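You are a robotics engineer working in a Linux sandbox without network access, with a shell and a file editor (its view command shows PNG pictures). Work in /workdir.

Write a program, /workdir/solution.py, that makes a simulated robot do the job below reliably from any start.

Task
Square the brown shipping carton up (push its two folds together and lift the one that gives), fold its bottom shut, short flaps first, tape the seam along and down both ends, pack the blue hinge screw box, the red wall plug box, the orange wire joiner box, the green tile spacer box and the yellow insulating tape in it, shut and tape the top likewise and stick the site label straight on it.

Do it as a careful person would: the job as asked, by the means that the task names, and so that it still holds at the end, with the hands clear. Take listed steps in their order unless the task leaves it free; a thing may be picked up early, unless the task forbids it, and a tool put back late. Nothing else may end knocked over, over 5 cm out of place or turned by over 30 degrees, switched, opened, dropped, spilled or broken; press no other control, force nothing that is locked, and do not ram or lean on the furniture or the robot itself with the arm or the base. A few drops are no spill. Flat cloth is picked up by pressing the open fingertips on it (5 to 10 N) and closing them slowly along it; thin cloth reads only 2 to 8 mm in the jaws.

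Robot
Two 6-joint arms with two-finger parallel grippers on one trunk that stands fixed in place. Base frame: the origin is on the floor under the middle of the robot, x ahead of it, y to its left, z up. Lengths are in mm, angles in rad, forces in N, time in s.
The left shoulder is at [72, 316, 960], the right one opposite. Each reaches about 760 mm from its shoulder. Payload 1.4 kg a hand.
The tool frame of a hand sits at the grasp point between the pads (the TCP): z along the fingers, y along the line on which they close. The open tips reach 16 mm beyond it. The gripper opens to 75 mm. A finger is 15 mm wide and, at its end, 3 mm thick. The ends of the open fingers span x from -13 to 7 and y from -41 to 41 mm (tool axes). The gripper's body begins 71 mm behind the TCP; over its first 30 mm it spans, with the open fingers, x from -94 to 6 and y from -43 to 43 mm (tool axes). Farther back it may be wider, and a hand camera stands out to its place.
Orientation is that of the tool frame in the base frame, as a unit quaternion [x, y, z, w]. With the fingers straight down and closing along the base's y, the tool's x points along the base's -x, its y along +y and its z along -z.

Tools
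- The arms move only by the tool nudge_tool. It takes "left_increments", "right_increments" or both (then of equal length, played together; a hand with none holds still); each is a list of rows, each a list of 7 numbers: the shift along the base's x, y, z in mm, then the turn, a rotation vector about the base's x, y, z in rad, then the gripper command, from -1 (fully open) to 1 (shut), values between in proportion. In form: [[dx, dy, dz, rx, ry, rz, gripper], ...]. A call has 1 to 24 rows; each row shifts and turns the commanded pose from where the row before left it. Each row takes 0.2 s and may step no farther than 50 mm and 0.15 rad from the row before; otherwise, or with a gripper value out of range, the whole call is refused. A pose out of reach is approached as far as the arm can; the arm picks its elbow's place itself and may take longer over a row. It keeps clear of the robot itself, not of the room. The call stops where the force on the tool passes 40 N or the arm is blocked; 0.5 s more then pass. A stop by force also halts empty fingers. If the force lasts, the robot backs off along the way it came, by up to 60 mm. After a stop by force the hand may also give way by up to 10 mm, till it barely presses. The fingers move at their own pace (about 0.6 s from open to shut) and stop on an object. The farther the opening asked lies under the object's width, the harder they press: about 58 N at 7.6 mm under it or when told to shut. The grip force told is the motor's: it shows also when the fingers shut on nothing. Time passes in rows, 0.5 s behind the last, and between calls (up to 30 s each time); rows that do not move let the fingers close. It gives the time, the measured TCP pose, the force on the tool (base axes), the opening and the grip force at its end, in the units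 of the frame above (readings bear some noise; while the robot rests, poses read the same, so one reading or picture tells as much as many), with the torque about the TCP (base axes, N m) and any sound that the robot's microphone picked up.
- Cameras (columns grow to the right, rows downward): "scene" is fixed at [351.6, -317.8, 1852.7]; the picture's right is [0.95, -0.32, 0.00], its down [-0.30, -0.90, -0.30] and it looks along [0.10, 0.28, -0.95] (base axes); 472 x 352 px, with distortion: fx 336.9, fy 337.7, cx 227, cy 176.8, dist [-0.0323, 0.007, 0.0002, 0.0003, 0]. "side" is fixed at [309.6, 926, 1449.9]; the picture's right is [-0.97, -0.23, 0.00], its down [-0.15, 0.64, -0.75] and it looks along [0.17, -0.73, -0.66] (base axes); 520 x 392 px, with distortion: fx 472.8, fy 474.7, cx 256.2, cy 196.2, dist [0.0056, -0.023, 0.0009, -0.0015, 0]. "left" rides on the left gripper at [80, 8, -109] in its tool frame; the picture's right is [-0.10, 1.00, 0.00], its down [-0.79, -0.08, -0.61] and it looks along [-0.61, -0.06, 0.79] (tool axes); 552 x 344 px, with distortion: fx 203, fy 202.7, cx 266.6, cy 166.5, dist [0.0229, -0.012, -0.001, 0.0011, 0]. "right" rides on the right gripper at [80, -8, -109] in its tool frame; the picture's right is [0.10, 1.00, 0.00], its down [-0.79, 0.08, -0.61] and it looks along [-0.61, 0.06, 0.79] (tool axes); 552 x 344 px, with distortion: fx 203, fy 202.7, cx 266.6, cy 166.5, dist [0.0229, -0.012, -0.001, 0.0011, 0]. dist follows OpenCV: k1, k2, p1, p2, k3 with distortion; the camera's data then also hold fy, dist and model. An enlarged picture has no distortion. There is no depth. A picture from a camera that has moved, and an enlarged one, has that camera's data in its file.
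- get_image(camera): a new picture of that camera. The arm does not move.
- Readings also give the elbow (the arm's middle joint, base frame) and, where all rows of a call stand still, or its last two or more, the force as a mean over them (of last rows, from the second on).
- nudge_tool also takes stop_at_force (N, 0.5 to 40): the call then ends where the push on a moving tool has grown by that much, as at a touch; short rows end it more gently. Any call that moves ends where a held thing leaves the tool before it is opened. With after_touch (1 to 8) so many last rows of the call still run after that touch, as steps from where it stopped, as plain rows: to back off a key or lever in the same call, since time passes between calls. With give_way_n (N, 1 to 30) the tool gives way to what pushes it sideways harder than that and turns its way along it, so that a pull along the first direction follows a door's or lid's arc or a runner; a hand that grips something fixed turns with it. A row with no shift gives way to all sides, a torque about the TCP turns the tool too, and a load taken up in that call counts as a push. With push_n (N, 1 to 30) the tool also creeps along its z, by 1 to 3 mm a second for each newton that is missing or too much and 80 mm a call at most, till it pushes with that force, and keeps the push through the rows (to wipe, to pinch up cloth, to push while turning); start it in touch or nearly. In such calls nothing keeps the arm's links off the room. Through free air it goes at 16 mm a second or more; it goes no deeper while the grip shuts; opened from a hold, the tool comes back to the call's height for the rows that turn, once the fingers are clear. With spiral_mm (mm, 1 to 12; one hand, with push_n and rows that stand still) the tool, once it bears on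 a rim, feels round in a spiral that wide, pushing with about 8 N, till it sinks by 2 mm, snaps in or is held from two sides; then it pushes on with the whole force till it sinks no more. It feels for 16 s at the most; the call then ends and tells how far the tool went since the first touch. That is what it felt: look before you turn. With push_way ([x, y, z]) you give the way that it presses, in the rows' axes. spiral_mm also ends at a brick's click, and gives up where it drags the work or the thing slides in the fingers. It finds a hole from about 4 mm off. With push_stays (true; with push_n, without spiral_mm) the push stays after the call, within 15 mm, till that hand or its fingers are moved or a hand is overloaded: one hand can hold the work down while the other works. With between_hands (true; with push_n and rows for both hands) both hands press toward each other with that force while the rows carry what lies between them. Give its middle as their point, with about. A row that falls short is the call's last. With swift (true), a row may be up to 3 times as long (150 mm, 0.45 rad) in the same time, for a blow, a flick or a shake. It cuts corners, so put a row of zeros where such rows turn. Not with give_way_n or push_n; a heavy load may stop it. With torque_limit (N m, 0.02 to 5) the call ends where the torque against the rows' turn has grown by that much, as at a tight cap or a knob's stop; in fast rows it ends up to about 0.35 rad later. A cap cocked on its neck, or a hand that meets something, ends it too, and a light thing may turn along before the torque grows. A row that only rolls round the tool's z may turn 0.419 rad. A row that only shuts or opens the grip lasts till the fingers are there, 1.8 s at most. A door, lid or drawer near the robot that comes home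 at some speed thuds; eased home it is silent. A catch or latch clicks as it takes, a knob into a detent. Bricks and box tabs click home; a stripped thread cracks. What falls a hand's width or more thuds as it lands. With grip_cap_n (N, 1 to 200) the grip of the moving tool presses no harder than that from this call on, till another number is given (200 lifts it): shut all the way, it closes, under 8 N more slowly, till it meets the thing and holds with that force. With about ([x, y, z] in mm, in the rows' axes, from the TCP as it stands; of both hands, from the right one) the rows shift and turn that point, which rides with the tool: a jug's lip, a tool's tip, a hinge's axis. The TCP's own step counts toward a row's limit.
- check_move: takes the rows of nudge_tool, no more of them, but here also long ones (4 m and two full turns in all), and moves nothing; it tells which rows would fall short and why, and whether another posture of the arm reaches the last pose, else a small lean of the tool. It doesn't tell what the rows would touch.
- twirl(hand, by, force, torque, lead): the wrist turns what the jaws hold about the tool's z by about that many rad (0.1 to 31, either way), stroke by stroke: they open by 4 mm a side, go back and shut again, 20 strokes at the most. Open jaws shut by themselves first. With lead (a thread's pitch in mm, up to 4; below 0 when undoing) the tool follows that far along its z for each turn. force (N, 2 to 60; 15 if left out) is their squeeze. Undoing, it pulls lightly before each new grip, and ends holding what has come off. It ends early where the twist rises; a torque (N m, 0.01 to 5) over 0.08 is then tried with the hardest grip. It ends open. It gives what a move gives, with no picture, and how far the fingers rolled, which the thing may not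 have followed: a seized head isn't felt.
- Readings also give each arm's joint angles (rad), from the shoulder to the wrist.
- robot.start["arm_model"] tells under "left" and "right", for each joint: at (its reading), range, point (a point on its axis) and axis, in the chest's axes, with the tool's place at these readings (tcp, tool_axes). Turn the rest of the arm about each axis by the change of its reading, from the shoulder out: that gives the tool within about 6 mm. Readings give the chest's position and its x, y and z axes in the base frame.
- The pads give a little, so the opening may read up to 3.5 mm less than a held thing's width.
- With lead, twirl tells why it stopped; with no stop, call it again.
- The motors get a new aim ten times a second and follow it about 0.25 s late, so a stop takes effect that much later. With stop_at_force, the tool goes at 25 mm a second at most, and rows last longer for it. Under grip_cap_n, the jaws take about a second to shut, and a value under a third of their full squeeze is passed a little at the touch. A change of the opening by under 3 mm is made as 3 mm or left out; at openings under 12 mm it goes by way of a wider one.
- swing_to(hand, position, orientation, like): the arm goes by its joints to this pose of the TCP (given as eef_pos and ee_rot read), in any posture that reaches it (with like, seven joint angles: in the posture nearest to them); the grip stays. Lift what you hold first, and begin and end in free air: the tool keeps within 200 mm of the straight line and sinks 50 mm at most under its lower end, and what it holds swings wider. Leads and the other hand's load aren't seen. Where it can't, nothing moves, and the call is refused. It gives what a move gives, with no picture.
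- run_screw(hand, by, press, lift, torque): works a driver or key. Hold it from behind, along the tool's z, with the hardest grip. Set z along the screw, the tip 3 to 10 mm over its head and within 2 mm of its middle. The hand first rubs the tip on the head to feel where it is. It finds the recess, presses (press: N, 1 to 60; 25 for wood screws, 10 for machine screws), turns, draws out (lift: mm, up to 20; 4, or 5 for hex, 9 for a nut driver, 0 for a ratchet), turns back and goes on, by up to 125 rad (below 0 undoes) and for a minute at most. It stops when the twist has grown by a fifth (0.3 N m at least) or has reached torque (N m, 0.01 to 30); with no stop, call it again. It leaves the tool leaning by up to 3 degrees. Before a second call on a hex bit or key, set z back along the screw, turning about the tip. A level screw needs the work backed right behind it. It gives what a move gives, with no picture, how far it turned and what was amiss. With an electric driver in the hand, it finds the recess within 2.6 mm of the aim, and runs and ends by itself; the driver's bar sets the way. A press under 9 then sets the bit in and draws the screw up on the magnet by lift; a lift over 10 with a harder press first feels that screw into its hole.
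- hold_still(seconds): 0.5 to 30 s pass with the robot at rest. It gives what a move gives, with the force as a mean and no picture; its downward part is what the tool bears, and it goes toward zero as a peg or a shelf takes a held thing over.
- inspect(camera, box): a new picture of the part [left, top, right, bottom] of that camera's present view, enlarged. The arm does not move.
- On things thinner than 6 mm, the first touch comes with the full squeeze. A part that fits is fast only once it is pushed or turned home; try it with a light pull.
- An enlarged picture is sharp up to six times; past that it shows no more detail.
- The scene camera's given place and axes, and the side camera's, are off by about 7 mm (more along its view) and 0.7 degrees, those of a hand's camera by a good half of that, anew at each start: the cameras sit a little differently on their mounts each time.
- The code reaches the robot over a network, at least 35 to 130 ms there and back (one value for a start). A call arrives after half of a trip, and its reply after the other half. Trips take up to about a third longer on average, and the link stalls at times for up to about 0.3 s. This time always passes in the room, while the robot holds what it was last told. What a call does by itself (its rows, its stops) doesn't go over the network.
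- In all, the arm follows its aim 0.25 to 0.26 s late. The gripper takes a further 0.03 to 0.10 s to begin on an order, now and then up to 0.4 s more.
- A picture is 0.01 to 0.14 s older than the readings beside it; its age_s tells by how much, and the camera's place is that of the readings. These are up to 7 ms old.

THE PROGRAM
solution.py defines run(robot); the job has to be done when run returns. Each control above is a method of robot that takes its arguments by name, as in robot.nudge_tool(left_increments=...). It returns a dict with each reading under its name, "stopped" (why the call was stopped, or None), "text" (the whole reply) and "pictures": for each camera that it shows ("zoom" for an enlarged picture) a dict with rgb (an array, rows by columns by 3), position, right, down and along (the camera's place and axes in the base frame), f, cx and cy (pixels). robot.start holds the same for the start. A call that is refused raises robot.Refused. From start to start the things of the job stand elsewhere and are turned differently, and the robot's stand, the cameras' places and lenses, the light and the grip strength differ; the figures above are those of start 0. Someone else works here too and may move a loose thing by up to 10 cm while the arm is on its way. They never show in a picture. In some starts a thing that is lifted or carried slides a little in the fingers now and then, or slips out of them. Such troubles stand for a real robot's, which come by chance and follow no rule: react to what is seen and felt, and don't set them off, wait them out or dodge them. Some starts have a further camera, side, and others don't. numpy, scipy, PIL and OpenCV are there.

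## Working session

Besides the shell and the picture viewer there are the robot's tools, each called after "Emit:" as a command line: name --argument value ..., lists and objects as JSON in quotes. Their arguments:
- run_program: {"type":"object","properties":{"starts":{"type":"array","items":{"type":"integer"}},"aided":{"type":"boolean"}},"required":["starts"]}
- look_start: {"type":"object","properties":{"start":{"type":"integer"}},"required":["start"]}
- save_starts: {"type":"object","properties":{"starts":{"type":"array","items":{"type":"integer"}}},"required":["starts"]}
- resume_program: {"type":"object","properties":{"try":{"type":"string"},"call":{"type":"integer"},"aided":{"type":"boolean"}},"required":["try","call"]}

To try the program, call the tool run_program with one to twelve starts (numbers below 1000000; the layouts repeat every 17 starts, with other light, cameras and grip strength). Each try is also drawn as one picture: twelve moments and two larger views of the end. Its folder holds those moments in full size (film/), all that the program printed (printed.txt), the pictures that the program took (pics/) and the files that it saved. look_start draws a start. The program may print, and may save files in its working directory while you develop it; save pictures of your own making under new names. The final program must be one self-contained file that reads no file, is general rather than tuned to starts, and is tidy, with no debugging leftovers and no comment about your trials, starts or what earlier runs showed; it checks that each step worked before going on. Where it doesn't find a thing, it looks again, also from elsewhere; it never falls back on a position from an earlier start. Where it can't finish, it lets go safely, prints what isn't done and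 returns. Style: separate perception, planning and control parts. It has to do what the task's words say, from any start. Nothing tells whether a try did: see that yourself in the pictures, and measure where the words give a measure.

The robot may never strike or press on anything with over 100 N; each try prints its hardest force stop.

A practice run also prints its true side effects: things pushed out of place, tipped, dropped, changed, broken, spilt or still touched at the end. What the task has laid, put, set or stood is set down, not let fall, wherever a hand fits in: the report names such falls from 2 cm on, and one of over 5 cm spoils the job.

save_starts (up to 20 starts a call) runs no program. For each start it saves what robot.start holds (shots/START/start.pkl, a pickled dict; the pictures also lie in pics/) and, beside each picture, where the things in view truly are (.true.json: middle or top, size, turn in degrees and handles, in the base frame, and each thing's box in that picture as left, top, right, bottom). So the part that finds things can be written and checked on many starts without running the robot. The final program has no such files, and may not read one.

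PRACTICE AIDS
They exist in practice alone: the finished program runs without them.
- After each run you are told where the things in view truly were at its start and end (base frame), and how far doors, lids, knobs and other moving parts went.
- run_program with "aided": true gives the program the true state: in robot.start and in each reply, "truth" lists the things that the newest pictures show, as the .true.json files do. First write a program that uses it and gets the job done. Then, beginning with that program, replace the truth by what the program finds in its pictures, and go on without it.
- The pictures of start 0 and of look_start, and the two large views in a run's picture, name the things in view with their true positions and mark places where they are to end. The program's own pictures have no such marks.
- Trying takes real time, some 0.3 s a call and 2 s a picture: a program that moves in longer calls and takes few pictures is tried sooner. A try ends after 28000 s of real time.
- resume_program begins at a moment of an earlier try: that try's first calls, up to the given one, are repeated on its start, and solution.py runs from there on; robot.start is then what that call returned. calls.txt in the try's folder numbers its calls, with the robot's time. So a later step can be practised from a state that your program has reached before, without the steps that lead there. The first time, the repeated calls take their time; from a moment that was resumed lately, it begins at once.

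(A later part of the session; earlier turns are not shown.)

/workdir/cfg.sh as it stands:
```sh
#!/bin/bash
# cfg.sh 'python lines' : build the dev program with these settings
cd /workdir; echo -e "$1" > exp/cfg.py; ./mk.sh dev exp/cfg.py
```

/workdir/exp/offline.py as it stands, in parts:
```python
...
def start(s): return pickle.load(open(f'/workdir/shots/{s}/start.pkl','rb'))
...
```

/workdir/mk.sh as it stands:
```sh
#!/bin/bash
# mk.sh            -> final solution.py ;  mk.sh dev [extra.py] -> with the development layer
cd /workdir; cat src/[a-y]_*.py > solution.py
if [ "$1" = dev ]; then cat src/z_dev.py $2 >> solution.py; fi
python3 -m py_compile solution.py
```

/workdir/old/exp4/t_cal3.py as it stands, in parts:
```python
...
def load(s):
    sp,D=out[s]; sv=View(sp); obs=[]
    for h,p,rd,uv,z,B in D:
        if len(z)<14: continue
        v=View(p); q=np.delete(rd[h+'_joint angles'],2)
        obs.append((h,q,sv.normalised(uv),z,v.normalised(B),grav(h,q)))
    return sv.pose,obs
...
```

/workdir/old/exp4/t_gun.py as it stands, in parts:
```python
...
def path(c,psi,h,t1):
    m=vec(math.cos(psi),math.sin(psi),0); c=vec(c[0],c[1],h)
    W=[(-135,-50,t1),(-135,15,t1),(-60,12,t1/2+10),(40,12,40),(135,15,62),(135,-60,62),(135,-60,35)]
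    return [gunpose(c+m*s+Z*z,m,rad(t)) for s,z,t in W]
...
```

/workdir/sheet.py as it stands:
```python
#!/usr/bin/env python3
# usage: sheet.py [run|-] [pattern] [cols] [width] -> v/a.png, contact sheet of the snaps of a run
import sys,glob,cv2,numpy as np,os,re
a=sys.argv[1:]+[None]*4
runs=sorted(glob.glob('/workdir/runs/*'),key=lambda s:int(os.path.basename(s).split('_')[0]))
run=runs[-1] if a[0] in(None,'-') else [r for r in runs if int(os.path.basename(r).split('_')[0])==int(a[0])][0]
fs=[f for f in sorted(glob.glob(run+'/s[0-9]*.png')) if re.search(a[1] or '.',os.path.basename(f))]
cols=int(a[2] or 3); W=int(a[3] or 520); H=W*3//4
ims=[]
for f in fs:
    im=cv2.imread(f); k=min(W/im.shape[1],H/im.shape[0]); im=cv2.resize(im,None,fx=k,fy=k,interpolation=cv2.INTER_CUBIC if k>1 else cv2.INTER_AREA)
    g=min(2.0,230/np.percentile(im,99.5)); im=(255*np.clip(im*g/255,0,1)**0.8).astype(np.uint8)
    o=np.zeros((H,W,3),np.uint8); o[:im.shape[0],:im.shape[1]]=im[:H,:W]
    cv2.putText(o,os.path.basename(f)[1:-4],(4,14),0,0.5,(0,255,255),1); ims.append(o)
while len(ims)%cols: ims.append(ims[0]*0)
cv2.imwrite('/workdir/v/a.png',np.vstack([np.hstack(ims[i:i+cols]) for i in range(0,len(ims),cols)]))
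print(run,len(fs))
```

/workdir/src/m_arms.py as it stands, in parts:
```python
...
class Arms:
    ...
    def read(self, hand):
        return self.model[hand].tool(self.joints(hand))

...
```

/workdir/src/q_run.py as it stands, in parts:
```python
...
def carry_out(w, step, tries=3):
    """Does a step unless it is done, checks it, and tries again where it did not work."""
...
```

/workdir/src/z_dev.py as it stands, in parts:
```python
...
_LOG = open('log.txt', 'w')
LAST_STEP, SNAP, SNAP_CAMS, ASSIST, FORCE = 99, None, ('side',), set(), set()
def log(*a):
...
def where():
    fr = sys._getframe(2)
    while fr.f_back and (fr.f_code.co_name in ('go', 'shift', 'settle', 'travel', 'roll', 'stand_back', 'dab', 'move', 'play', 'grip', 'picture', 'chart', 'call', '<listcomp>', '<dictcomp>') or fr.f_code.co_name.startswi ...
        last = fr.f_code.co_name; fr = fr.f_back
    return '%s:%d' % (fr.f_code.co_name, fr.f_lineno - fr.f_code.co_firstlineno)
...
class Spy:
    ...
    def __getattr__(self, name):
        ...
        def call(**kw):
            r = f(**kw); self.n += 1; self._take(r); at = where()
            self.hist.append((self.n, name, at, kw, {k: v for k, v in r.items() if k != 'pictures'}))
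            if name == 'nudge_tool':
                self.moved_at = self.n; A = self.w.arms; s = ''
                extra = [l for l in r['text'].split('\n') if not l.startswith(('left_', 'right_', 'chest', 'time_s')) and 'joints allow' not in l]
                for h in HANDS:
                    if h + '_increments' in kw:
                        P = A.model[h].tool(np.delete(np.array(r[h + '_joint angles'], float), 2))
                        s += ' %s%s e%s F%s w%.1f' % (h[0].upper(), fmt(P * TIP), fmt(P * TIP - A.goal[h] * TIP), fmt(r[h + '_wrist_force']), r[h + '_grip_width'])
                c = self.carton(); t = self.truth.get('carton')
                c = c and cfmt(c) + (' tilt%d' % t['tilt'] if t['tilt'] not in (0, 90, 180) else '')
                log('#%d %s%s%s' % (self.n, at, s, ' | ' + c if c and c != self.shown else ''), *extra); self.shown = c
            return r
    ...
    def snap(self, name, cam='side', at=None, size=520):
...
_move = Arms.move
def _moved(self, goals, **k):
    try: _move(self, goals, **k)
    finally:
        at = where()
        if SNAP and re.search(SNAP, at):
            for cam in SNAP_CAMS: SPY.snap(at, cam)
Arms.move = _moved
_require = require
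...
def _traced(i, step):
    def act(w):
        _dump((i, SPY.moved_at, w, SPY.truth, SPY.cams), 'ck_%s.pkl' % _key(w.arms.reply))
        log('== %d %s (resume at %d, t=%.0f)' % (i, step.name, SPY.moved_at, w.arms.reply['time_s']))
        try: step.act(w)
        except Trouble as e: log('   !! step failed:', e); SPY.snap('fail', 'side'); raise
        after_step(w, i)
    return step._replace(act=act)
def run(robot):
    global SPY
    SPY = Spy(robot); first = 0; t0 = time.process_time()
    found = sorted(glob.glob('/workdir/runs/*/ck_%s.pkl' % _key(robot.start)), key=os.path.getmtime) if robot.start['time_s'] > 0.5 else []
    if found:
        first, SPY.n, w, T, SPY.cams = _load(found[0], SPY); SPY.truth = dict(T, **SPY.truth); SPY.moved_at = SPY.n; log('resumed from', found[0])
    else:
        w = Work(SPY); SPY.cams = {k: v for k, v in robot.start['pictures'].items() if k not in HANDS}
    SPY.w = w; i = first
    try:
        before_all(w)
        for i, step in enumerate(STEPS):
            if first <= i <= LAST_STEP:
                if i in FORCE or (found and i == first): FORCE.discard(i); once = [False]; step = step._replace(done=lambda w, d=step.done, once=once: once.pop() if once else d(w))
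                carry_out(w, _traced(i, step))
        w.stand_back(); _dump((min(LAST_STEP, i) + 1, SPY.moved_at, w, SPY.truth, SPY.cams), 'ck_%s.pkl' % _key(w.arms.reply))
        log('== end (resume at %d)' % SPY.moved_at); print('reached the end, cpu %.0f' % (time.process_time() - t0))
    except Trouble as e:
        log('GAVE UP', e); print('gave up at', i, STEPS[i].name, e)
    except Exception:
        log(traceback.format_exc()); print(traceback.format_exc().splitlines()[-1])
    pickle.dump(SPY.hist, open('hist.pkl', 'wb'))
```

```bash
cd /workdir; ./lg 60_8 0 4 | grep -v look_round; ./lg 60 0 0 THINGS
```

```text
##### 060_start8
== 0 finding the things (resume at 0, t=0)
   THINGS blu (2 -1 0) 0, red (2 -1 0) -0, ora (2 -2 0) -0, gre (2 -2 0) 0, yel (2 -1 0) 33, gun (3 0 0) 1.5, label (0 0 0) -1.0 | carton L(473 -1) y-0.1 s-88 (0 0 0 0) TRUE L(470 0) y0.0 s-88 (0 0 0 0) | board (768 -102 740)
== 2 squaring the carton up (resume at 41, t=72)
#42 square_up:4 L(87 510 1011) e(-3 4 0) F(0 0 0) w0.0 R(83 -499 1010) e(-7 7 -1) F(0 0 0) w0.0
#43 square_up:7 R(439 -223 777) e(-3 -2 2) F(-2 -1 0) w0.0
#44 square_up:8 L(350 1 778) e(27 27 13) F(0 2 1) w0.0
#45 square_up:8 L(321 -26 766) e(-1 -1 1) F(0 0 2) w0.0
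#46 square_up:9 R(435 -226 749) e(-8 -5 -4) F(-1 -1 4) w0.0 | L(470 0) y0.0 s-88 (0 0 0 0) tilt2
#47 pin_lower_layer:4 L(322 -25 743) e(-3 0 3) F(0 0 4) w0.0
#48 pin_lower_layer:7 L(324 -24 745) e(-1 2 -3) F(1 -1 -1) w0.0
#49 pin_lower_layer:8 L(324 -25 747) e(-1 3 -4) F(0 1 0) w0.0
#50 pin_lower_layer:8 L(325 -26 749) e(-1 2 -3) F(0 -2 0) w0.0
#51 pin_lower_layer:8 L(325 -26 748) e(0 2 -3) F(0 -2 0) w0.0
#52 pin_lower_layer:9 L(346 -24 751) e(-6 4 0) F(-2 2 0) w0.0 | L(478 -2) y-2.0 s-88 (0 0 0 0) tilt2
#53 pin_lower_layer:11 L(344 -25 748) e(-1 0 2) F(-2 2 8) w0.0
#54 square_up:11 R(442 -303 753) e(0 -2 3) F(0 0 0) w0.0 | L(478 -1) y-2.0 s-88 (0 0 0 0)
#55 square_up:12 R(443 -290 742) e(1 0 1) F(1 -4 1) w0.0
#56 square_up:18 R(444 -122 895) e(1 -122 58) F(-2 -2 0) w0.0 | L(477 10) y0.0 s-3 (0 0 0 0)
#57 square_up:18 R(442 -8 848) e(-1 -8 10) F(-1 -5 4) w0.0 | L(477 10) y0.0 s45 (0 0 0 0)
#58 square_up:19 R(442 -161 884) e(-1 1 -3) F(0 1 -1) w0.0 | L(477 10) y0.0 s-17 (0 0 1 0)
#59 square_up:20 L(307 -26 761) e(-1 -1 -1) F(2 -1 -1) w0.0 R(441 -203 913) e(-1 -1 -5) F(0 0 0) w0.0 | L(477 10) y0.0 s-19 (0 0 1 0)
#60 carton:4 R(286 -513 1061) e(2 -2 -1) F(2 -1 2) w0.0
#61 carton:4 L(325 -158 1082) e(35 -673 16) F(-1 0 -2) w0.0
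#62 carton:4 L(292 516 1068) e(2 0 2) F(0 1 -1) w0.0
   SEEN L(479 9) y0.2 s-18 (0 0 0 0)  TRUE L(477 10) y0.0 s-19 (0 0 1 0)
== 2 squaring the carton up (resume at 62, t=135)
#64 square_up:14 L(277 154 840) e(-84 171 78) F(0 0 1) w0.0
#65 square_up:14 L(361 -15 765) e(0 2 3) F(0 -1 0) w0.0
#66 square_up:15 L(355 -11 744) e(-6 5 1) F(-3 0 10) w0.0
#67 square_up:16 R(452 -194 885) e(3 -4 2) F(-3 0 0) w0.0
#68 square_up:18 R(450 -1 852) e(1 -10 14) F(-1 -4 4) w0.0 | L(479 14) y1.0 s45 (0 0 1 0)
#69 square_up:19 R(450 -152 885) e(0 0 -3) F(-3 0 -1) w0.0 | L(479 14) y1.0 s-8 (0 0 1 0)
#70 square_up:20 L(315 -17 762) e(1 0 0) F(0 -1 0) w0.0 R(448 -194 911) e(-2 -1 -7) F(0 0 0) w0.0 | L(479 14) y1.0 s-9 (0 0 1 0)
#71 carton:4 R(287 -513 1061) e(2 -2 -1) F(0 0 0) w0.0
#72 carton:4 L(470 208 996) e(180 -307 -70) F(-1 0 -2) w0.0
#73 carton:4 L(290 516 1064) e(0 0 -2) F(2 1 0) w0.0
   SEEN L(481 13) y0.9 s-9 (0 0 0 0)  TRUE L(479 14) y1.0 s-9 (0 0 1 0)
== 3 standing it bottom up (resume at 73, t=173)
#75 stand_up:7 L(289 516 1066) e(-1 1 0) F(1 0 0) w50.3
#76 stand_up:8 L(318 3 932) e(-3 -1 8) F(2 0 -2) w50.3
#77 stand_up:10 L(366 6 916) e(-4 1 2) F(-2 0 0) w50.3 | L(484 16) y-1.0 s-13 (0 0 1 0)
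#78 stand_up:12 L(372 7 930) e(-4 2 -6) F(1 0 -1) w10.8 | L(487 18) y-3.0 s-15 (0 -2 1 0) tilt3
#79 stand_up:14 L(446 -7 1032) e(-81 2 47) F(-4 1 -2) w3.1 | S(381 -16) y-1.0 s-16 (0 -2 1 0) tilt81
#80 stand_up:14 L(516 -3 1006) e(-10 6 21) F(-6 3 3) w3.3 | S(427 -12) y3.0 s-18 (0 -1 2 0) tilt93
#81 stand_up:16 L(523 -7 1010) e(-4 2 25) F(-1 0 4) w30.2 | S(426 -17) y4.0 s-18 (0 -1 0 0) tilt91
#82 stand_up:17 L(522 0 1025) e(-2 -1 -6) F(1 -1 0) w30.2 | S(429 -17) y4.0 s-18 (0 -1 0 0)
#83 carton:4 L(292 516 1067) e(2 0 1) F(-1 0 -1) w30.2
   SEEN S(432 -17) y3.9 s-17 (-1 0 0 0)  TRUE S(429 -17) y4.0 s-18 (0 -1 0 0)
== 4 setting the carton in place (resume at 83, t=200)
#85 carry_by_short_flaps:2 L(291 516 1066) e(1 1 0) F(1 1 0) w40.3 R(285 -514 1061) e(1 -2 -1) F(1 0 1) w40.0
#86 carry_by_short_flaps:4 L(414 102 1032) e(-2 -1 3) F(-3 2 -2) w40.3
#87 carry_by_short_flaps:4 R(432 -140 1026) e(0 0 -3) F(2 0 1) w40.0
#88 carry_by_short_flaps:5 L(429 102 985) e(-2 -1 4) F(1 0 1) w40.3 R(447 -140 982) e(0 0 1) F(2 1 1) w40.0
#89 carry_by_short_flaps:6 L(429 102 983) e(-2 -1 2) F(0 0 0) w2.9 R(448 -141 978) e(0 -1 -2) F(0 0 0) w3.0 | S(430 -16) y4.0 s-17 (0 -1 0 0)
#90 carry_by_short_flaps:8 L(445 107 985) e(-2 0 4) F(1 0 1) w2.9 R(447 -138 979) e(0 -1 -2) F(2 2 2) w3.0 | S(437 -15) y0.0 s0 (0 -1 0 0)
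#91 carry_by_short_flaps:10 L(446 106 985) e(-1 -1 4) F(0 0 0) w29.9 R(447 -138 978) e(-1 -1 -3) F(1 0 0) w30.0 | S(436 -14) y0.0 s-1 (0 -1 0 0)
#92 carry_by_short_flaps:11 L(431 106 1029) e(-1 -1 1) F(-4 2 -3) w29.9 R(431 -139 1022) e(-1 -2 -6) F(-1 -1 -1) w30.0
#93 carton:4 L(290 516 1067) e(0 0 1) F(1 0 1) w29.9
#94 carton:4 R(287 -512 1060) e(2 -1 -2) F(0 1 0) w30.0
   SEEN S(438 -13) y0.2 s-1 (-1 0 0 0)  TRUE S(436 -14) y0.0 s-1 (0 -1 0 0)
##### 060_start0
   THINGS blu (3 0 0) -1, red (3 0 0) 1, ora (3 0 0) -1, gre (3 0 0) 0, yel (4 -1 0) -76, gun (5 1 0) 0.3, label (2 -1 0) -0.6 | carton L(522 100) y-0.0 s-88 (0 0 0 0) TRUE L(520 100) y0.0 s-88 (0 0 0 0) | board (820 5 740)
##### 060_start3
   THINGS blu (2 -3 0) 2, red (4 -1 0) 0, ora (3 -2 0) -1, gre (4 -1 0) 0, yel (3 -3 0) 18, gun (3 2 0) 0.3, label (-1 2 0) -0.3 | carton L(409 -23) y17.0 s-88 (0 0 0 0) TRUE L(405 -25) y17.0 s-88 (0 0 0 0) | board (680 -41 740)
##### 060_start6
   THINGS blu (0 1 0) -0, red (1 3 0) 2, ora (2 3 0) 0, gre (1 4 0) 1, yel (1 5 0) 53, gun (9 3 0) 1.6, label (6 -1 0) -0.4 | carton L(383 45) y7.2 s-88 (0 0 0 0) TRUE L(381 43) y7.0 s-88 (0 0 0 0) | board (681 18 740)
##### 060_start8
   THINGS blu (2 -1 0) 0, red (2 -1 0) -0, ora (2 -2 0) -0, gre (2 -2 0) 0, yel (2 -1 0) 33, gun (3 0 0) 1.5, label (0 0 0) -1.0 | carton L(473 -1) y-0.1 s-88 (0 0 0 0) TRUE L(470 0) y0.0 s-88 (0 0 0 0) | board (768 -102 740)
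```

```bash
cd /workdir; ./lg 60_8 5 10 | grep -v 'carton:4'
```

```text
##### 060_start8
== 5 folding the bottom's left flap (resume at 94, t=226)
#96 fold_short_flap:5 L(290 515 1067) e(0 0 1) F(-1 -1 -1) w0.0 R(286 -513 1059) e(2 -2 -2) F(0 0 0) w0.0
#97 fold_short_flap:6 L(438 135 999) e(0 2 4) F(3 0 1) w0.0
#98 fold_short_flap:7 R(439 -166 950) e(0 -6 2) F(-1 0 1) w0.0
#99 fold_short_flap:9 L(438 114 999) e(0 2 4) F(0 1 1) w0.0 R(439 -140 949) e(0 -2 1) F(0 0 0) w0.0
#100 fold_short_flap:11 L(424 67 873) e(-14 12 -17) F(-1 0 0) w0.0 R(439 -139 946) e(0 -2 -2) F(0 0 0) w0.0 | S(433 51) y1.0 s-2 (0 -1 82 1)
#101 fold_short_flap:12 L(440 70 979) e(2 -2 0) F(0 0 -2) w0.0 R(438 -161 945) e(0 -1 -3) F(-1 1 -1) w0.0 | S(433 51) y1.0 s-2 (0 -1 60 1)
   SEEN S(435 50) y0.5 s-2 (-1 0 60 1)  TRUE S(433 51) y1.0 s-2 (0 -1 60 1)
== 6 setting the carton in place (resume at 103, t=256)
#105 take_by_end_walls:3 L(435 207 894) e(2 4 3) F(1 2 -1) w0.0
#106 take_by_end_walls:3 R(438 -106 890) e(2 -4 -1) F(2 1 -2) w0.0
#107 take_by_end_walls:4 L(431 174 895) e(-2 0 4) F(1 6 -1) w0.0 R(431 -73 890) e(-4 0 -1) F(0 -6 1) w0.0 | S(433 51) y1.0 s-3 (0 -1 60 1)
#108 put_on_site:9 L(439 137 891) e(0 -1 0) F(2 0 -2) w0.0 R(438 -169 887) e(-1 -1 -4) F(0 0 0) w0.0 | S(437 -13) y0.0 s-3 (0 -1 60 1)
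   SEEN S(439 -13) y-0.3 s-2 (-1 0 61 2)  TRUE S(437 -13) y0.0 s-3 (0 -1 60 1)
== 7 folding the bottom's right flap (resume at 110, t=277)
#112 fold_short_flap:6 R(438 -162 994) e(0 -4 -2) F(-2 1 -2) w0.0
#113 fold_short_flap:7 L(442 134 920) e(1 1 5) F(2 0 0) w0.0
#114 fold_short_flap:9 L(440 111 919) e(0 0 4) F(2 0 1) w0.0 R(441 -140 995) e(2 -2 0) F(0 0 1) w0.0
#115 fold_short_flap:11 L(441 112 917) e(1 1 2) F(0 1 1) w0.0 R(428 -84 878) e(-11 -1 -11) F(-3 -3 3) w0.0 | S(435 -61) y-1.0 s-2 (0 -1 62 107)
#116 fold_short_flap:12 L(441 133 914) e(1 0 -1) F(1 -1 0) w0.0 R(438 -100 973) e(-1 -1 -6) F(-2 -1 -2) w0.0 | S(435 -67) y0.0 s-2 (0 -1 58 60)
   SEEN S(438 2) y-0.7 s-2 (-1 0 67 0)  TRUE S(435 -73) y0.0 s-3 (0 -1 58 59)
   !! carton seen wrongly
== 8 setting the carton in place (resume at 118, t=305)
#120 take_by_end_walls:3 L(438 82 895) e(4 2 4) F(0 0 2) w0.0
#121 take_by_end_walls:3 R(433 -231 889) e(0 -5 -1) F(0 -1 0) w0.0
#122 take_by_end_walls:4 L(431 51 895) e(-3 1 4) F(0 6 1) w0.0 R(432 -197 888) e(-2 -1 -3) F(0 -5 -1) w0.0 | S(435 -72) y0.0 s-3 (0 -1 58 59)
#123 put_on_site:9 L(440 138 890) e(1 0 -1) F(1 0 0) w0.0 R(438 -168 885) e(-1 0 -6) F(-2 1 0) w0.0 | S(440 -17) y0.0 s-3 (0 -1 58 59)
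   SEEN S(442 -18) y-0.4 s-2 (-1 0 58 60)  TRUE S(440 -17) y0.0 s-3 (0 -1 58 59)
== 9 folding the bottom's long flaps (resume at 125, t=326)
#127 fold_long_flaps:6 L(293 517 1066) e(3 2 -1) F(1 0 -1) w34.0 R(286 -511 1055) e(2 1 -6) F(1 -1 0) w0.0
#128 fold_long_flaps:7 R(391 49 987) e(0 -1 0) F(3 1 2) w0.0
#129 fold_long_flaps:8 L(532 122 1011) e(3 5 4) F(-4 0 -2) w34.0
#130 fold_long_flaps:10 L(531 70 985) e(2 3 1) F(1 0 0) w34.0 R(391 45 925) e(-1 -5 -9) F(-2 0 5) w0.0 | S(439 -15) y-1.0 s-2 (-2 -1 92 99)
#131 fold_long_flaps:11 L(527 69 984) e(-1 2 1) F(1 0 0) w3.0 | S(439 -15) y-1.0 s-2 (-2 -1 94 100)
#132 fold_long_flaps:13 L(492 71 970) e(-3 3 -1) F(0 2 11) w3.0 | S(439 -15) y-1.0 s-2 (-2 36 94 100)
#133 fold_long_flaps:14 R(395 -60 987) e(3 0 -5) F(2 1 0) w0.0 | S(439 -15) y-1.0 s-2 (-2 36 83 89)
#134 fold_long_flaps:15 L(476 71 951) e(-1 3 0) F(-1 2 8) w3.0 | S(441 -15) y-1.0 s-2 (-2 65 87 89)
#135 fold_long_flaps:17 R(488 -54 974) e(0 -3 -1) F(-3 0 -2) w0.0
#136 fold_long_flaps:18 R(490 -54 950) e(11 -4 -5) F(4 1 6) w0.0 | S(441 -15) y-1.0 s-2 (-2 66 87 89)
#137 fold_long_flaps:20 L(477 70 949) e(-1 2 -1) F(0 1 0) w15.9 | S(439 -15) y-1.0 s-2 (-2 67 88 89)
#138 fold_long_flaps:21 L(455 127 964) e(3 0 3) F(1 0 0) w15.9
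#139 fold_long_flaps:27 R(480 -56 926) e(7 -6 -4) F(3 -1 15) w0.0 | S(436 -15) y-1.0 s-2 (-2 90 90 90)
#140 fold_long_flaps:30 L(453 128 961) e(0 1 0) F(-1 -1 -1) w0.0
#141 fold_long_flaps:31 L(336 -25 1006) e(0 -1 1) F(0 0 0) w0.0
#142 fold_long_flaps:32 L(350 -27 1006) e(-5 -2 1) F(-2 1 0) w0.0 | S(436 -15) y-1.0 s-2 (4 90 90 90)
#143 fold_long_flaps:33 L(421 0 940) e(-2 -4 4) F(2 0 4) w0.0 | S(443 -15) y-1.0 s-2 (86 90 90 90)
#144 fold_long_flaps:34 L(397 -7 992) e(2 2 -4) F(1 0 0) w0.0 R(502 -51 985) e(-1 0 -1) F(-4 0 -2) w0.0 | S(440 -14) y-1.0 s-2 (44 53 89 89)
   SEEN S(441 -15) y-1.1 s-2 (43 54 88 81)  TRUE S(440 -14) y-1.0 s-2 (44 53 89 89)
== end (resume at 146)
```

```bash
cd /workdir; ./lg 60_0 1 4 | grep -v 'carton:4'; ./lg 60_3 1 5 | grep -v 'carton:4'
```

```text
##### 060_start0
== 1 sliding the flat carton within reach (resume at 41, t=71)
#42 slide_flat_carton:3 L(86 502 1012) e(-4 -4 1) F(0 1 -1) w0.0 R(80 -510 1010) e(-10 -4 -1) F(1 1 -1) w0.0
#43 slide_flat_carton:5 L(520 153 777) e(-2 3 2) F(-3 0 -1) w0.0
#44 slide_flat_carton:5 R(525 -107 788) e(3 -27 10) F(-2 -1 0) w0.0
#45 slide_flat_carton:5 R(518 -81 778) e(-4 -2 0) F(-2 -1 0) w0.0
#46 slide_flat_carton:7 L(512 154 752) e(-10 4 2) F(0 0 7) w0.0 R(511 -85 753) e(-11 -5 0) F(-3 0 8) w0.0
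#47 slide_flat_carton:9 L(485 140 752) e(0 5 2) F(4 2 10) w0.0 R(483 -97 753) e(-2 -2 0) F(4 2 6) w0.0 | L(496 88) y0.0 s-88 (0 0 0 0)
#48 slide_flat_carton:10 L(485 138 776) e(0 3 -4) F(0 1 -2) w0.0 R(484 -97 778) e(-1 -2 -5) F(2 1 0) w0.0
   SEEN L(499 88) y0.3 s-88 (0 0 0 0)  TRUE L(496 88) y0.0 s-88 (0 0 0 0)
== 2 squaring the carton up (resume at 50, t=104)
#52 square_up:7 R(468 -133 777) e(-2 -1 2) F(-5 -2 2) w0.0
#53 square_up:8 L(349 62 766) e(0 0 1) F(-1 1 0) w0.0
#54 square_up:9 R(464 -137 748) e(-6 -4 -5) F(0 1 5) w0.0 | L(496 88) y0.0 s-88 (0 0 0 0) tilt2
#55 pin_lower_layer:4 L(348 64 743) e(-3 2 3) F(-4 1 6) w0.0
#56 pin_lower_layer:7 L(350 65 745) e(-1 3 -2) F(0 -1 -2) w0.0
#57 pin_lower_layer:8 L(351 63 746) e(-1 4 -3) F(0 0 0) w0.0
#58 pin_lower_layer:8 L(351 61 748) e(-1 3 -3) F(0 1 0) w0.0
#59 pin_lower_layer:8 L(351 61 748) e(0 2 -2) F(0 0 -1) w0.0
#60 pin_lower_layer:9 L(374 62 750) e(-3 3 0) F(-2 1 1) w0.0 | L(502 87) y-1.0 s-88 (0 0 0 0) tilt2
#61 pin_lower_layer:11 L(373 60 747) e(-2 -2 0) F(-3 0 12) w0.0
#62 square_up:11 R(472 -213 754) e(2 0 4) F(-1 -1 0) w0.0 | L(503 87) y-1.0 s-88 (0 0 0 0)
#63 square_up:12 R(469 -200 742) e(-1 3 1) F(-1 -3 0) w0.0
#64 square_up:18 R(470 -31 898) e(2 -120 61) F(2 -2 0) w0.0 | L(502 98) y1.0 s-2 (0 0 0 0)
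#65 square_up:18 R(468 83 849) e(-1 -6 11) F(-5 -6 3) w0.0 | L(502 98) y1.0 s45 (0 0 0 0)
#66 square_up:19 R(469 -71 887) e(0 2 -1) F(5 2 1) w0.0 | L(502 98) y1.0 s-17 (0 0 0 0)
#67 square_up:20 L(335 62 761) e(1 0 -1) F(1 -1 -1) w0.0 R(469 -114 912) e(0 -1 -6) F(-1 0 0) w0.0 | L(502 98) y1.0 s-19 (0 0 0 0)
   SEEN L(505 100) y1.4 s-20 (0 0 0 0)  TRUE L(502 98) y1.0 s-19 (0 0 0 0)
== 2 squaring the carton up (resume at 70, t=154)
#72 square_up:14 L(492 -67 1085) e(104 -140 323) F(-2 3 -2) w0.0
#73 square_up:14 L(388 69 763) e(0 -3 1) F(0 -1 1) w0.0
#74 square_up:15 L(380 74 744) e(-8 2 1) F(-5 0 11) w0.0 | L(503 98) y1.0 s-19 (0 0 0 0)
#75 square_up:16 R(478 -104 881) e(-1 -1 -1) F(-5 0 -1) w0.0
#76 square_up:18 R(477 93 854) e(2 -7 16) F(-4 -6 3) w0.0 | L(506 105) y3.0 s45 (0 0 0 0)
#77 square_up:19 R(478 -61 885) e(-1 0 -3) F(-2 0 -1) w0.0 | L(506 105) y3.0 s-8 (0 0 0 0)
#78 square_up:20 L(341 71 761) e(0 0 -1) F(1 -2 -2) w0.0 R(477 -101 912) e(-2 0 -6) F(0 -1 0) w0.0 | L(506 105) y3.0 s-9 (0 0 0 0)
   SEEN L(508 105) y2.6 s-9 (0 0 0 0)  TRUE L(506 105) y3.0 s-9 (0 0 0 0)
== 3 standing it bottom up (resume at 81, t=194)
#83 stand_up:7 L(288 512 1063) e(1 1 -2) F(0 0 0) w49.8
#84 stand_up:8 L(347 87 926) e(-1 -4 2) F(0 1 2) w49.8
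#85 stand_up:10 L(397 92 914) e(-1 -1 0) F(-1 -1 -1) w49.8 | L(514 107) y0.0 s-15 (0 0 0 0)
#86 stand_up:12 L(401 93 928) e(-3 0 -8) F(1 0 1) w20.2 | L(516 107) y-1.0 s-16 (0 -2 0 0) tilt2
#87 stand_up:14 L(455 -9 1032) e(-72 0 47) F(-3 1 -1) w0.0 | L(523 106) y-1.0 s-17 (0 -1 0 0)
#88 stand_up:14 L(526 -10 991) e(-1 -2 6) F(-5 0 0) w0.0
#89 stand_up:16 L(527 -11 992) e(0 -2 7) F(-2 0 0) w30.1
#90 stand_up:17 L(524 -2 1027) e(0 -4 -4) F(0 0 -1) w30.1
   SEEN L(525 115) y-0.7 s-20 (0 0 0 0)  TRUE L(523 106) y-1.0 s-17 (0 -1 0 0)
   !! carton seen wrongly
== 3 standing it bottom up (resume at 91, t=219)
#93 stand_up:7 L(289 509 1066) e(2 -2 1) F(1 1 0) w49.9
#94 stand_up:8 L(362 87 923) e(0 -3 1) F(0 0 2) w49.9 | L(523 106) y-1.0 s-17 (1 -1 0 0)
#95 stand_up:10 L(410 88 912) e(-2 -1 1) F(-1 0 0) w49.9 | L(528 106) y-3.0 s-20 (1 -1 0 0)
#96 stand_up:12 L(414 88 926) e(-4 -1 -7) F(0 1 -4) w26.1 | L(530 106) y-4.0 s-20 (1 -1 0 0) tilt2
#97 stand_up:14 L(459 -16 1049) e(-68 -7 64) F(-3 1 1) w2.9 | S(442 -9) y-3.0 s-28 (1 3 0 0) tilt69
#98 stand_up:14 L(535 -15 1027) e(8 -7 42) F(0 0 7) w2.7 | S(468 -8) y-4.0 s-28 (1 1 2 0) tilt85
#99 stand_up:16 L(532 -18 1025) e(5 -9 40) F(-5 1 -3) w26.6 | S(463 -11) y-1.0 s-27 (1 1 2 0) stops so far: 1, the hardest at 40 N stopped in row 1 (left hand): the force on the tool passed its limit at 40 N (the readings are from after the stop); the commanded pose is now the measured one
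   !! step failed: the move was stopped: stopped in row 1 (left hand): the force on the tool passed its limit at 40 N (the readings are from after the stop); the commanded pose is now the measured one
#101 recover:1 L(534 -16 1026) e(2 2 1) F(2 0 1) w41.6 R(288 -516 1067) e(1 -1 1) F(0 0 0) w15.0 | S(458 -10) y1.0 s-28 (1 1 2 0) stops so far: 1, the hardest at 40 N
#102 recover:2 L(290 514 1063) e(3 3 -2) F(1 1 2) w41.6 | S(458 -10) y1.0 s-28 (1 1 1 0) stops so far: 1, the hardest at 40 N
   SEEN S(469 -36) y0.9 s10 (1 12 -4 0)  TRUE S(458 -10) y1.0 s-28 (1 1 1 0)
   !! carton seen wrongly
== 4 setting the carton in place (resume at 102, t=244)
#104 carry_by_short_flaps:2 L(291 515 1063) e(3 4 -2) F(0 1 0) w41.6 R(288 -516 1067) e(1 -1 2) F(0 0 0) w40.0 stops so far: 1, the hardest at 40 N
#105 carry_by_short_flaps:4 L(446 110 1030) e(-1 2 1) F(-4 2 -3) w41.6 stops so far: 1, the hardest at 40 N
   !! TROUBLE at carry_by_short_flaps:4 the right hand does not reach there
   !! step failed: the right hand does not reach there
#107 recover:1 L(446 110 1030) e(-1 1 1) F(0 1 0) w56.6 R(288 -516 1067) e(1 -1 2) F(0 1 0) w55.0 stops so far: 1, the hardest at 40 N
#108 recover:2 L(289 513 1064) e(2 2 -1) F(1 1 1) w56.6 stops so far: 1, the hardest at 40 N
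   SEEN S(461 -9) y0.5 s-27 (1 2 3 -1)  TRUE S(458 -10) y1.0 s-28 (1 1 1 0)
== 4 setting the carton in place (resume at 108, t=254)
#110 carry_by_short_flaps:2 L(288 513 1064) e(1 2 -1) F(-1 0 0) w41.6 R(288 -516 1067) e(1 -1 2) F(-1 0 0) w40.0 stops so far: 1, the hardest at 40 N
#111 carry_by_short_flaps:4 L(452 112 1029) e(1 3 0) F(1 0 0) w41.6 stops so far: 1, the hardest at 40 N
   !! TROUBLE at carry_by_short_flaps:4 the right hand does not reach there
   !! step failed: the right hand does not reach there
#113 recover:1 L(452 111 1029) e(1 2 1) F(-1 0 0) w56.6 R(288 -516 1067) e(1 -1 2) F(0 0 0) w55.0 stops so far: 1, the hardest at 40 N
#114 recover:2 L(290 512 1064) e(3 1 -1) F(1 1 1) w56.6 stops so far: 1, the hardest at 40 N
   SEEN S(461 -10) y0.5 s-27 (1 1 3 -1)  TRUE S(458 -10) y1.0 s-28 (1 1 1 0)
== 4 setting the carton in place (resume at 114, t=265)
#116 carry_by_short_flaps:2 L(288 511 1063) e(1 0 -2) F(0 0 0) w41.6 R(288 -516 1067) e(1 -1 2) F(0 0 0) w40.0 stops so far: 1, the hardest at 40 N
#117 carry_by_short_flaps:4 L(450 112 1029) e(-1 3 1) F(1 1 0) w41.6 stops so far: 1, the hardest at 40 N
   !! TROUBLE at carry_by_short_flaps:4 the right hand does not reach there
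   !! step failed: the right hand does not reach there
#119 recover:1 L(450 112 1029) e(-1 3 1) F(0 0 -1) w56.6 R(288 -516 1067) e(1 -1 2) F(0 0 1) w55.0 stops so far: 1, the hardest at 40 N
#120 recover:2 L(287 511 1062) e(0 0 -3) F(1 2 1) w56.6 stops so far: 1, the hardest at 40 N
   SEEN S(461 -10) y0.6 s-27 (1 1 3 -1)  TRUE S(458 -10) y1.0 s-28 (1 1 1 0)
GAVE UP the right hand does not reach there
##### 060_start3
== 1 sliding the flat carton within reach (resume at 41, t=70)
#42 slide_flat_carton:3 L(86 508 1010) e(-4 2 -1) F(-1 -1 0) w0.0 R(81 -501 1011) e(-8 5 0) F(1 0 -1) w0.0
#43 slide_flat_carton:5 L(394 26 779) e(-1 1 4) F(-2 2 0) w0.0
#44 slide_flat_carton:5 R(461 -199 779) e(-1 -4 1) F(-3 0 1) w0.0
#45 slide_flat_carton:7 L(385 33 751) e(-9 8 1) F(1 0 8) w0.0 R(450 -201 754) e(-12 -5 1) F(-3 -1 9) w0.0
#46 slide_flat_carton:9 L(471 50 751) e(-10 5 1) F(-3 0 4) w0.0 R(495 -189 754) e(-3 -5 1) F(-6 -2 6) w0.0 | L(475 -11) y7.0 s-88 (0 0 0 0)
#47 slide_flat_carton:10 L(478 44 774) e(-4 0 -6) F(3 -2 -2) w0.0 R(495 -188 778) e(-3 -4 -5) F(2 0 0) w0.0 | L(476 -11) y6.0 s-88 (0 0 0 0)
   SEEN L(480 -10) y6.5 s-88 (0 0 0 0)  TRUE L(476 -11) y6.0 s-88 (0 0 0 0)
== 2 squaring the carton up (resume at 49, t=99)
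#51 square_up:7 R(473 -234 775) e(-2 -2 0) F(0 0 1) w0.0
#52 square_up:8 L(332 -51 766) e(-1 1 1) F(0 1 0) w0.0
#53 square_up:9 R(470 -236 750) e(-5 -4 -3) F(0 -1 4) w0.0 | L(476 -11) y6.0 s-88 (0 0 0 0) tilt2
#54 pin_lower_layer:4 L(331 -51 741) e(-4 0 1) F(-1 0 4) w0.0
#55 pin_lower_layer:7 L(333 -52 744) e(-2 0 -2) F(-1 0 -1) w0.0
#56 pin_lower_layer:8 L(335 -51 745) e(-3 1 -4) F(0 -1 0) w0.0
#57 pin_lower_layer:8 L(335 -51 746) e(-3 2 -4) F(0 1 0) w0.0
#58 pin_lower_layer:9 L(357 -47 749) e(-7 3 -1) F(-2 2 0) w0.0 | L(481 -12) y6.0 s-88 (0 0 0 0) tilt2
#59 pin_lower_layer:11 L(355 -47 746) e(-2 2 1) F(-2 1 9) w0.0
#60 square_up:11 R(486 -314 753) e(2 -1 3) F(-2 0 1) w0.0 | L(481 -11) y5.0 s-88 (0 0 0 0)
#61 square_up:12 R(483 -302 743) e(1 -1 2) F(2 -4 1) w0.0 | L(481 -11) y6.0 s-88 (0 0 0 0)
#62 square_up:18 R(465 -133 894) e(15 -120 56) F(5 -1 0) w0.0 | L(479 -1) y8.0 s-2 (0 0 0 0)
#63 square_up:18 R(452 -22 851) e(2 -9 13) F(0 -5 5) w0.0 | L(479 -2) y7.0 s45 (0 0 0 0)
#64 square_up:19 R(467 -174 887) e(-1 0 -1) F(-4 0 0) w0.0 | L(479 -2) y7.0 s-16 (0 0 0 0)
#65 square_up:20 L(318 -55 762) e(0 -1 0) F(1 -2 -1) w0.0 R(469 -214 916) e(1 0 -2) F(-1 0 1) w0.0 | L(479 -2) y7.0 s-18 (0 0 0 0)
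   SEEN L(479 0) y7.2 s-19 (0 0 0 0)  TRUE L(479 -2) y7.0 s-18 (0 0 0 0)
== 2 squaring the carton up (resume at 68, t=148)
#70 square_up:14 L(686 31 1136) e(320 70 374) F(-2 1 0) w0.0
#71 square_up:14 L(304 18 782) e(-62 57 20) F(1 -1 1) w0.0
#72 square_up:14 L(363 -36 764) e(-2 3 2) F(0 2 1) w0.0
#73 square_up:15 L(359 -33 743) e(-6 6 0) F(-3 3 10) w0.0
#74 square_up:16 R(471 -207 883) e(0 -4 0) F(-4 1 -1) w0.0
#75 square_up:18 R(452 -14 855) e(3 -11 17) F(0 -6 6) w0.0 | L(480 2) y8.0 s45 (0 0 0 0)
#76 square_up:19 R(469 -163 886) e(-1 0 -1) F(-1 0 0) w0.0 | L(480 2) y8.0 s-7 (0 0 0 0)
#77 square_up:20 L(319 -46 761) e(0 -1 -1) F(0 -1 0) w0.0 R(468 -203 913) e(-2 0 -5) F(0 0 -1) w0.0 | L(480 2) y8.0 s-8 (0 0 0 0)
   SEEN L(482 2) y7.8 s-8 (0 0 0 0)  TRUE L(480 2) y8.0 s-8 (0 0 0 0)
== 3 standing it bottom up (resume at 80, t=189)
#82 stand_up:7 L(291 516 1065) e(0 1 0) F(0 1 1) w50.3
#83 stand_up:8 L(317 -58 977) e(-7 -32 53) F(0 0 -2) w50.3
#84 stand_up:8 L(322 -28 929) e(-2 -2 5) F(-1 0 1) w50.3
#85 stand_up:10 L(372 -18 915) e(-2 1 1) F(-2 2 1) w50.3 | L(486 4) y5.0 s-12 (0 0 0 0)
#86 stand_up:12 L(375 -16 928) e(-4 3 -8) F(-1 1 0) w22.5 | L(487 6) y4.0 s-13 (0 -1 0 0) tilt2
#87 stand_up:14 L(445 -7 1033) e(-82 1 47) F(-2 1 -1) w2.9 | S(378 -15) y0.0 s-14 (0 -1 0 0) tilt82
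#88 stand_up:14 L(517 -6 1011) e(-10 3 25) F(-5 2 4) w3.1 | S(425 -16) y1.0 s-14 (0 0 0 0) tilt93
#89 stand_up:16 L(525 -9 1016) e(-2 -1 30) F(-5 1 4) w30.1 | S(420 -19) y0.0 s-15 (0 0 0 0) tilt93
#90 stand_up:17 L(522 0 1026) e(-2 -1 -5) F(2 -1 0) w30.1 | S(426 -17) y4.0 s-15 (0 0 -1 0)
   SEEN S(429 -16) y3.5 s-14 (-1 2 1 -1)  TRUE S(426 -17) y4.0 s-15 (0 0 -1 0)
== 4 setting the carton in place (resume at 91, t=216)
#93 carry_by_short_flaps:2 L(292 516 1064) e(1 2 -1) F(1 0 0) w40.0 R(283 -513 1062) e(0 -3 -2) F(0 0 -1) w40.0
#94 carry_by_short_flaps:4 L(415 106 1031) e(1 2 3) F(2 0 2) w40.0
#95 carry_by_short_flaps:4 R(428 -139 1026) e(-1 0 -3) F(2 -1 1) w40.0
#96 carry_by_short_flaps:5 L(427 102 984) e(-2 -2 3) F(2 -2 2) w40.0 R(445 -139 982) e(0 0 1) F(0 0 1) w40.0
#97 carry_by_short_flaps:6 L(427 103 980) e(-3 -1 -1) F(-1 0 0) w2.9 R(444 -141 979) e(-1 -2 -2) F(0 0 0) w2.9 | S(426 -16) y4.0 s-15 (0 0 0 0)
#98 carry_by_short_flaps:8 L(443 105 982) e(-4 -1 1) F(0 0 0) w2.9 R(448 -139 980) e(0 -2 -1) F(4 2 3) w2.9 | S(436 -15) y1.0 s-2 (0 0 0 1)
#99 carry_by_short_flaps:10 L(445 107 982) e(-2 0 1) F(1 -1 0) w30.0 R(448 -139 979) e(0 -2 -2) F(0 1 1) w30.0
#100 carry_by_short_flaps:11 L(430 107 1024) e(-2 1 -4) F(-1 0 -2) w30.0 R(434 -138 1022) e(2 -2 -6) F(-2 0 -2) w30.0
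   SEEN S(439 -14) y0.4 s-1 (-1 2 2 -1)  TRUE S(436 -15) y1.0 s-2 (0 0 0 1)
== 5 folding the bottom's left flap (resume at 102, t=242)
#104 fold_short_flap:5 L(289 513 1065) e(-1 -1 -1) F(0 0 0) w0.0 R(284 -512 1062) e(0 -1 -2) F(0 0 0) w0.0
#105 fold_short_flap:6 L(437 133 997) e(-1 2 1) F(-3 0 -2) w0.0
#106 fold_short_flap:7 R(441 -164 949) e(0 -4 1) F(0 -1 0) w0.0
#107 fold_short_flap:9 L(436 110 998) e(-2 0 3) F(0 0 0) w0.0 R(441 -139 947) e(1 -2 -1) F(1 0 0) w0.0 | S(436 -14) y1.0 s-2 (0 0 0 1)
#108 fold_short_flap:11 L(433 49 923) e(-5 -7 33) F(-6 6 15) w0.0 R(440 -140 944) e(0 -3 -4) F(0 0 1) w0.0 | S(421 -68) y50.0 s-58 (-4 1 6 1)
#109 fold_short_flap:12 L(439 70 978) e(0 -2 -1) F(2 -2 0) w0.0 R(440 -161 946) e(0 -1 -2) F(-2 0 0) w0.0 | S(420 -62) y50.0 s-39 (-2 1 2 1)
   SEEN S(482 -39) y1.2 s16 (9 -6 70 8)  TRUE S(420 -67) y48.0 s-38 (-2 1 2 1)
   !! carton seen wrongly
== 5 folding the bottom's left flap (resume at 111, t=272)
#113 fold_short_flap:6 L(311 33 992) e(-1 2 -3) F(1 -1 1) w0.0 | S(418 -59) y48.0 s-33 (-2 1 1 1)
   !! TROUBLE at fold_short_flap:7 the right hand does not reach there
   !! step failed: the right hand does not reach there
#115 recover:1 L(311 31 993) e(-2 1 -2) F(0 0 -1) w15.0 R(286 -511 1062) e(2 0 -2) F(0 -1 -1) w15.0
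#116 recover:2 L(289 515 1063) e(-2 1 -3) F(1 0 0) w15.0
   SEEN S(422 -58) y47.5 s-33 (-3 3 3 1)  TRUE S(418 -59) y48.0 s-33 (-2 1 1 1)
== 5 folding the bottom's left flap (resume at 116, t=281)
#118 fold_short_flap:5 L(288 515 1063) e(-2 1 -3) F(-1 -1 0) w0.0 R(285 -511 1063) e(2 -1 -1) F(0 0 0) w0.0
#119 fold_short_flap:6 L(315 41 995) e(-1 2 -1) F(1 -2 1) w0.0
   !! TROUBLE at fold_short_flap:7 the right hand does not reach there
   !! step failed: the right hand does not reach there
#121 recover:1 L(315 41 995) e(-1 2 -1) F(1 0 0) w15.0 R(285 -511 1063) e(2 -1 -1) F(-1 1 1) w15.0
#122 recover:2 L(288 515 1063) e(-2 1 -2) F(-1 -1 -1) w15.0
   SEEN S(421 -58) y47.6 s-33 (-3 3 3 0)  TRUE S(418 -59) y48.0 s-33 (-2 1 1 1)
GAVE UP the right hand does not reach there
```

```bash
cd /workdir; python3 - <<'E'
s=open('src/z_dev.py').read()
s=s.replace("""    try: _move(self, goals, **k)
    finally:
        at = where()
        if SNAP and re.search(SNAP, at):
            for cam in SNAP_CAMS: SPY.snap(at, cam)
""","""    at = where(); legs = [goals]
    if SLOW and re.search(SLOW, at) and sys._getframe(2).f_code.co_name != 'travel':
        G = {h: g if isinstance(g, list) else [g] for h, g in goals.items()}
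        legs = [{h: g[min(i, len(g) - 1)] for h, g in G.items()} for i in range(max(map(len, G.values())))]
    for leg in legs:
        try: _move(self, leg, **k)
        finally:
            if SNAP and re.search(SNAP, at):
                for cam in SNAP_CAMS: SPY.snap(at, cam)
""").replace("LAST_STEP, SNAP,","SLOW = None; TRIES = 3\nLAST_STEP, SNAP,").replace("carry_out(w, _traced(i, step))","carry_out(w, _traced(i, step), TRIES)")
s=s.replace("if 'joints allow' not in l","XX").replace("and 'joints allow' not in l]","and 'joints allow' not in l and 'stops so far' not in l]")
open('src/z_dev.py','w').write(s)
s=open('sheet.py').read()
s=s.replace("run=runs[-1] if a[0] in(None,'-') else [r for r in runs if int(os.path.basename(r).split('_')[0])==int(a[0])][0]",
"n,_,st=(a[0] or '-').partition('_')\nrun=runs[-1] if n=='-' else [r for r in runs if int(os.path.basename(r).split('_')[0])==int(n) and (not st or r.split('start')[1]==st)][0]")
open('sheet.py','w').write(s)
E
./cfg.sh "LAST_STEP=5; TRIES=1; ASSIST={'carton'}; SLOW='fold_short_flap:11'; SNAP='fold_short_flap:(9|11)'; SNAP_CAMS=('side',)"; python3 -c "
import pickle
for s in (0,3,6,8): print(s,list(pickle.load(open('/workdir/shots/%d/start.pkl'%s,'rb'))['pictures']))"
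```

```text
0 ['scene', 'right', 'left', 'side']
3 ['scene', 'right', 'left', 'side']
6 ['scene', 'right', 'left', 'side']
8 ['scene', 'right', 'left', 'side']
```

Emit:
resume_program --try "060_start3" --call 102 --aided true

```text
start 3: the program ran to its end; ended at 278 s after 29 calls; force stops 0; side effects: none; picture: runs/061_start3/film.png
truly, at the start (base frame, mm): brown shipping carton middle [405.0, -25.0, 742.0], turned -73.0 degrees; blue hinge screw box middle [632.0, 261.0, 759.0], turned 175.0 degrees; brown shipping carton inside top [362.0, -38.0, 828.0], turned -73.0 degrees; red wall plug box middle [317.0, 290.0, 760.0], turned 79.0 degrees; orange wire joiner box middle [415.0, 285.0, 758.0], turned -32.0 degrees; green tile spacer box middle [428.0, 180.0, 757.0], turned 72.0 degrees; yellow insulating tape middle [676.0, 352.0, 749.0], turned 29.0 degrees; site label middle [512.0, -556.0, 815.0], turned -129.0 degrees; brown shipping carton left wall middle [395.0, 9.0, 749.0], turned to 2.0 degrees (shut 90.0, open 0.0); brown shipping carton left top flap middle [481.0, 35.0, 749.0], turned to 0.0 degrees (shut 90.0, open 0.0); brown shipping carton left bottom flap middle [309.0, -18.0, 749.0], turned to 0.0 degrees (shut 90.0, open 0.0); brown shipping carton front top flap middle [495.0, 3.0, 742.0], turned to 0.0 degrees (shut 90.0, open 0.0); brown shipping carton right bottom flap middle [380.0, -247.0, 745.0], turned to -0.0 degrees (shut 90.0, open 0.0); brown shipping carton front bottom flap middle [315.0, -53.0, 742.0], turned to 0.0 degrees (shut 90.0, open 0.0); brown shipping carton back bottom flap middle [366.0, -215.0, 752.0], turned to 0.0 degrees (shut 90.0, open 0.0); red tape gun middle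 [530.0, -385.0, 769.0], turned 10.0 degrees
truly, at the end (base frame, mm): brown shipping carton middle [347.0, -88.0, 876.0], turned -41.0 degrees; blue hinge screw box middle [632.0, 261.0, 759.0], turned 175.0 degrees; brown shipping carton inside top [404.0, -22.0, 921.0], turned -41.0 degrees; red wall plug box middle [317.0, 290.0, 760.0], turned 79.0 degrees; orange wire joiner box middle [415.0, 285.0, 758.0], turned -32.0 degrees; green tile spacer box middle [424.0, 202.0, 757.0], turned 75.0 degrees; yellow insulating tape middle [676.0, 352.0, 749.0], turned 29.0 degrees; site label middle [512.0, -556.0, 815.0], turned -129.0 degrees; label feeder middle [532.0, -572.0, 777.0], turned -129.0 degrees; red tape gun middle [530.0, -385.0, 769.0], turned 9.0 degrees; brown shipping carton front bottom flap middle [347.0, -89.0, 970.0], turned to -1.2 degrees (shut 90.0, open 0.0); brown shipping carton right bottom flap middle [522.0, -146.0, 966.0], turned to 0.8 degrees (shut 90.0, open 0.0)
truly, parts that move: brown shipping carton left wall turns from 90 (shut) to 0 (open) degrees: 2 at the start, 2 to 88.5 on the way, 47.3 at the end; brown shipping carton left top flap turns from 90 (shut) to 0 (open) degrees: 0 at the start, 0 to 0 on the way, -0 at the end; brown shipping carton left bottom flap turns from 90 (shut) to 0 (open) degrees: 0 at the start, -0.7 to 11.7 on the way, 1.3 at the end; brown shipping carton front top flap turns from 90 (shut) to 0 (open) degrees: 0 at the start, 0 to 0.6 on the way, 0.4 at the end; brown shipping carton right bottom flap turns from 90 (shut) to 0 (open) degrees: -0 at the start, -0 to 3.3 on the way, 0.8 at the end; brown shipping carton front bottom flap turns from 90 (shut) to 0 (open) degrees: 0 at the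 start, -3.6 to 0 on the way, -1.2 at the end; brown shipping carton back bottom flap turns from 90 (shut) to 0 (open) degrees: 0 at the start, -1.1 to 0.7 on the way, 0.7 at the end; brown shipping carton back wall turns from 90 (shut) to 0 (open) degrees: 178 at the start, 45 to 178 on the way, 132.5 at the end
gave up at 5 folding the bottom's left flap it did not work
```

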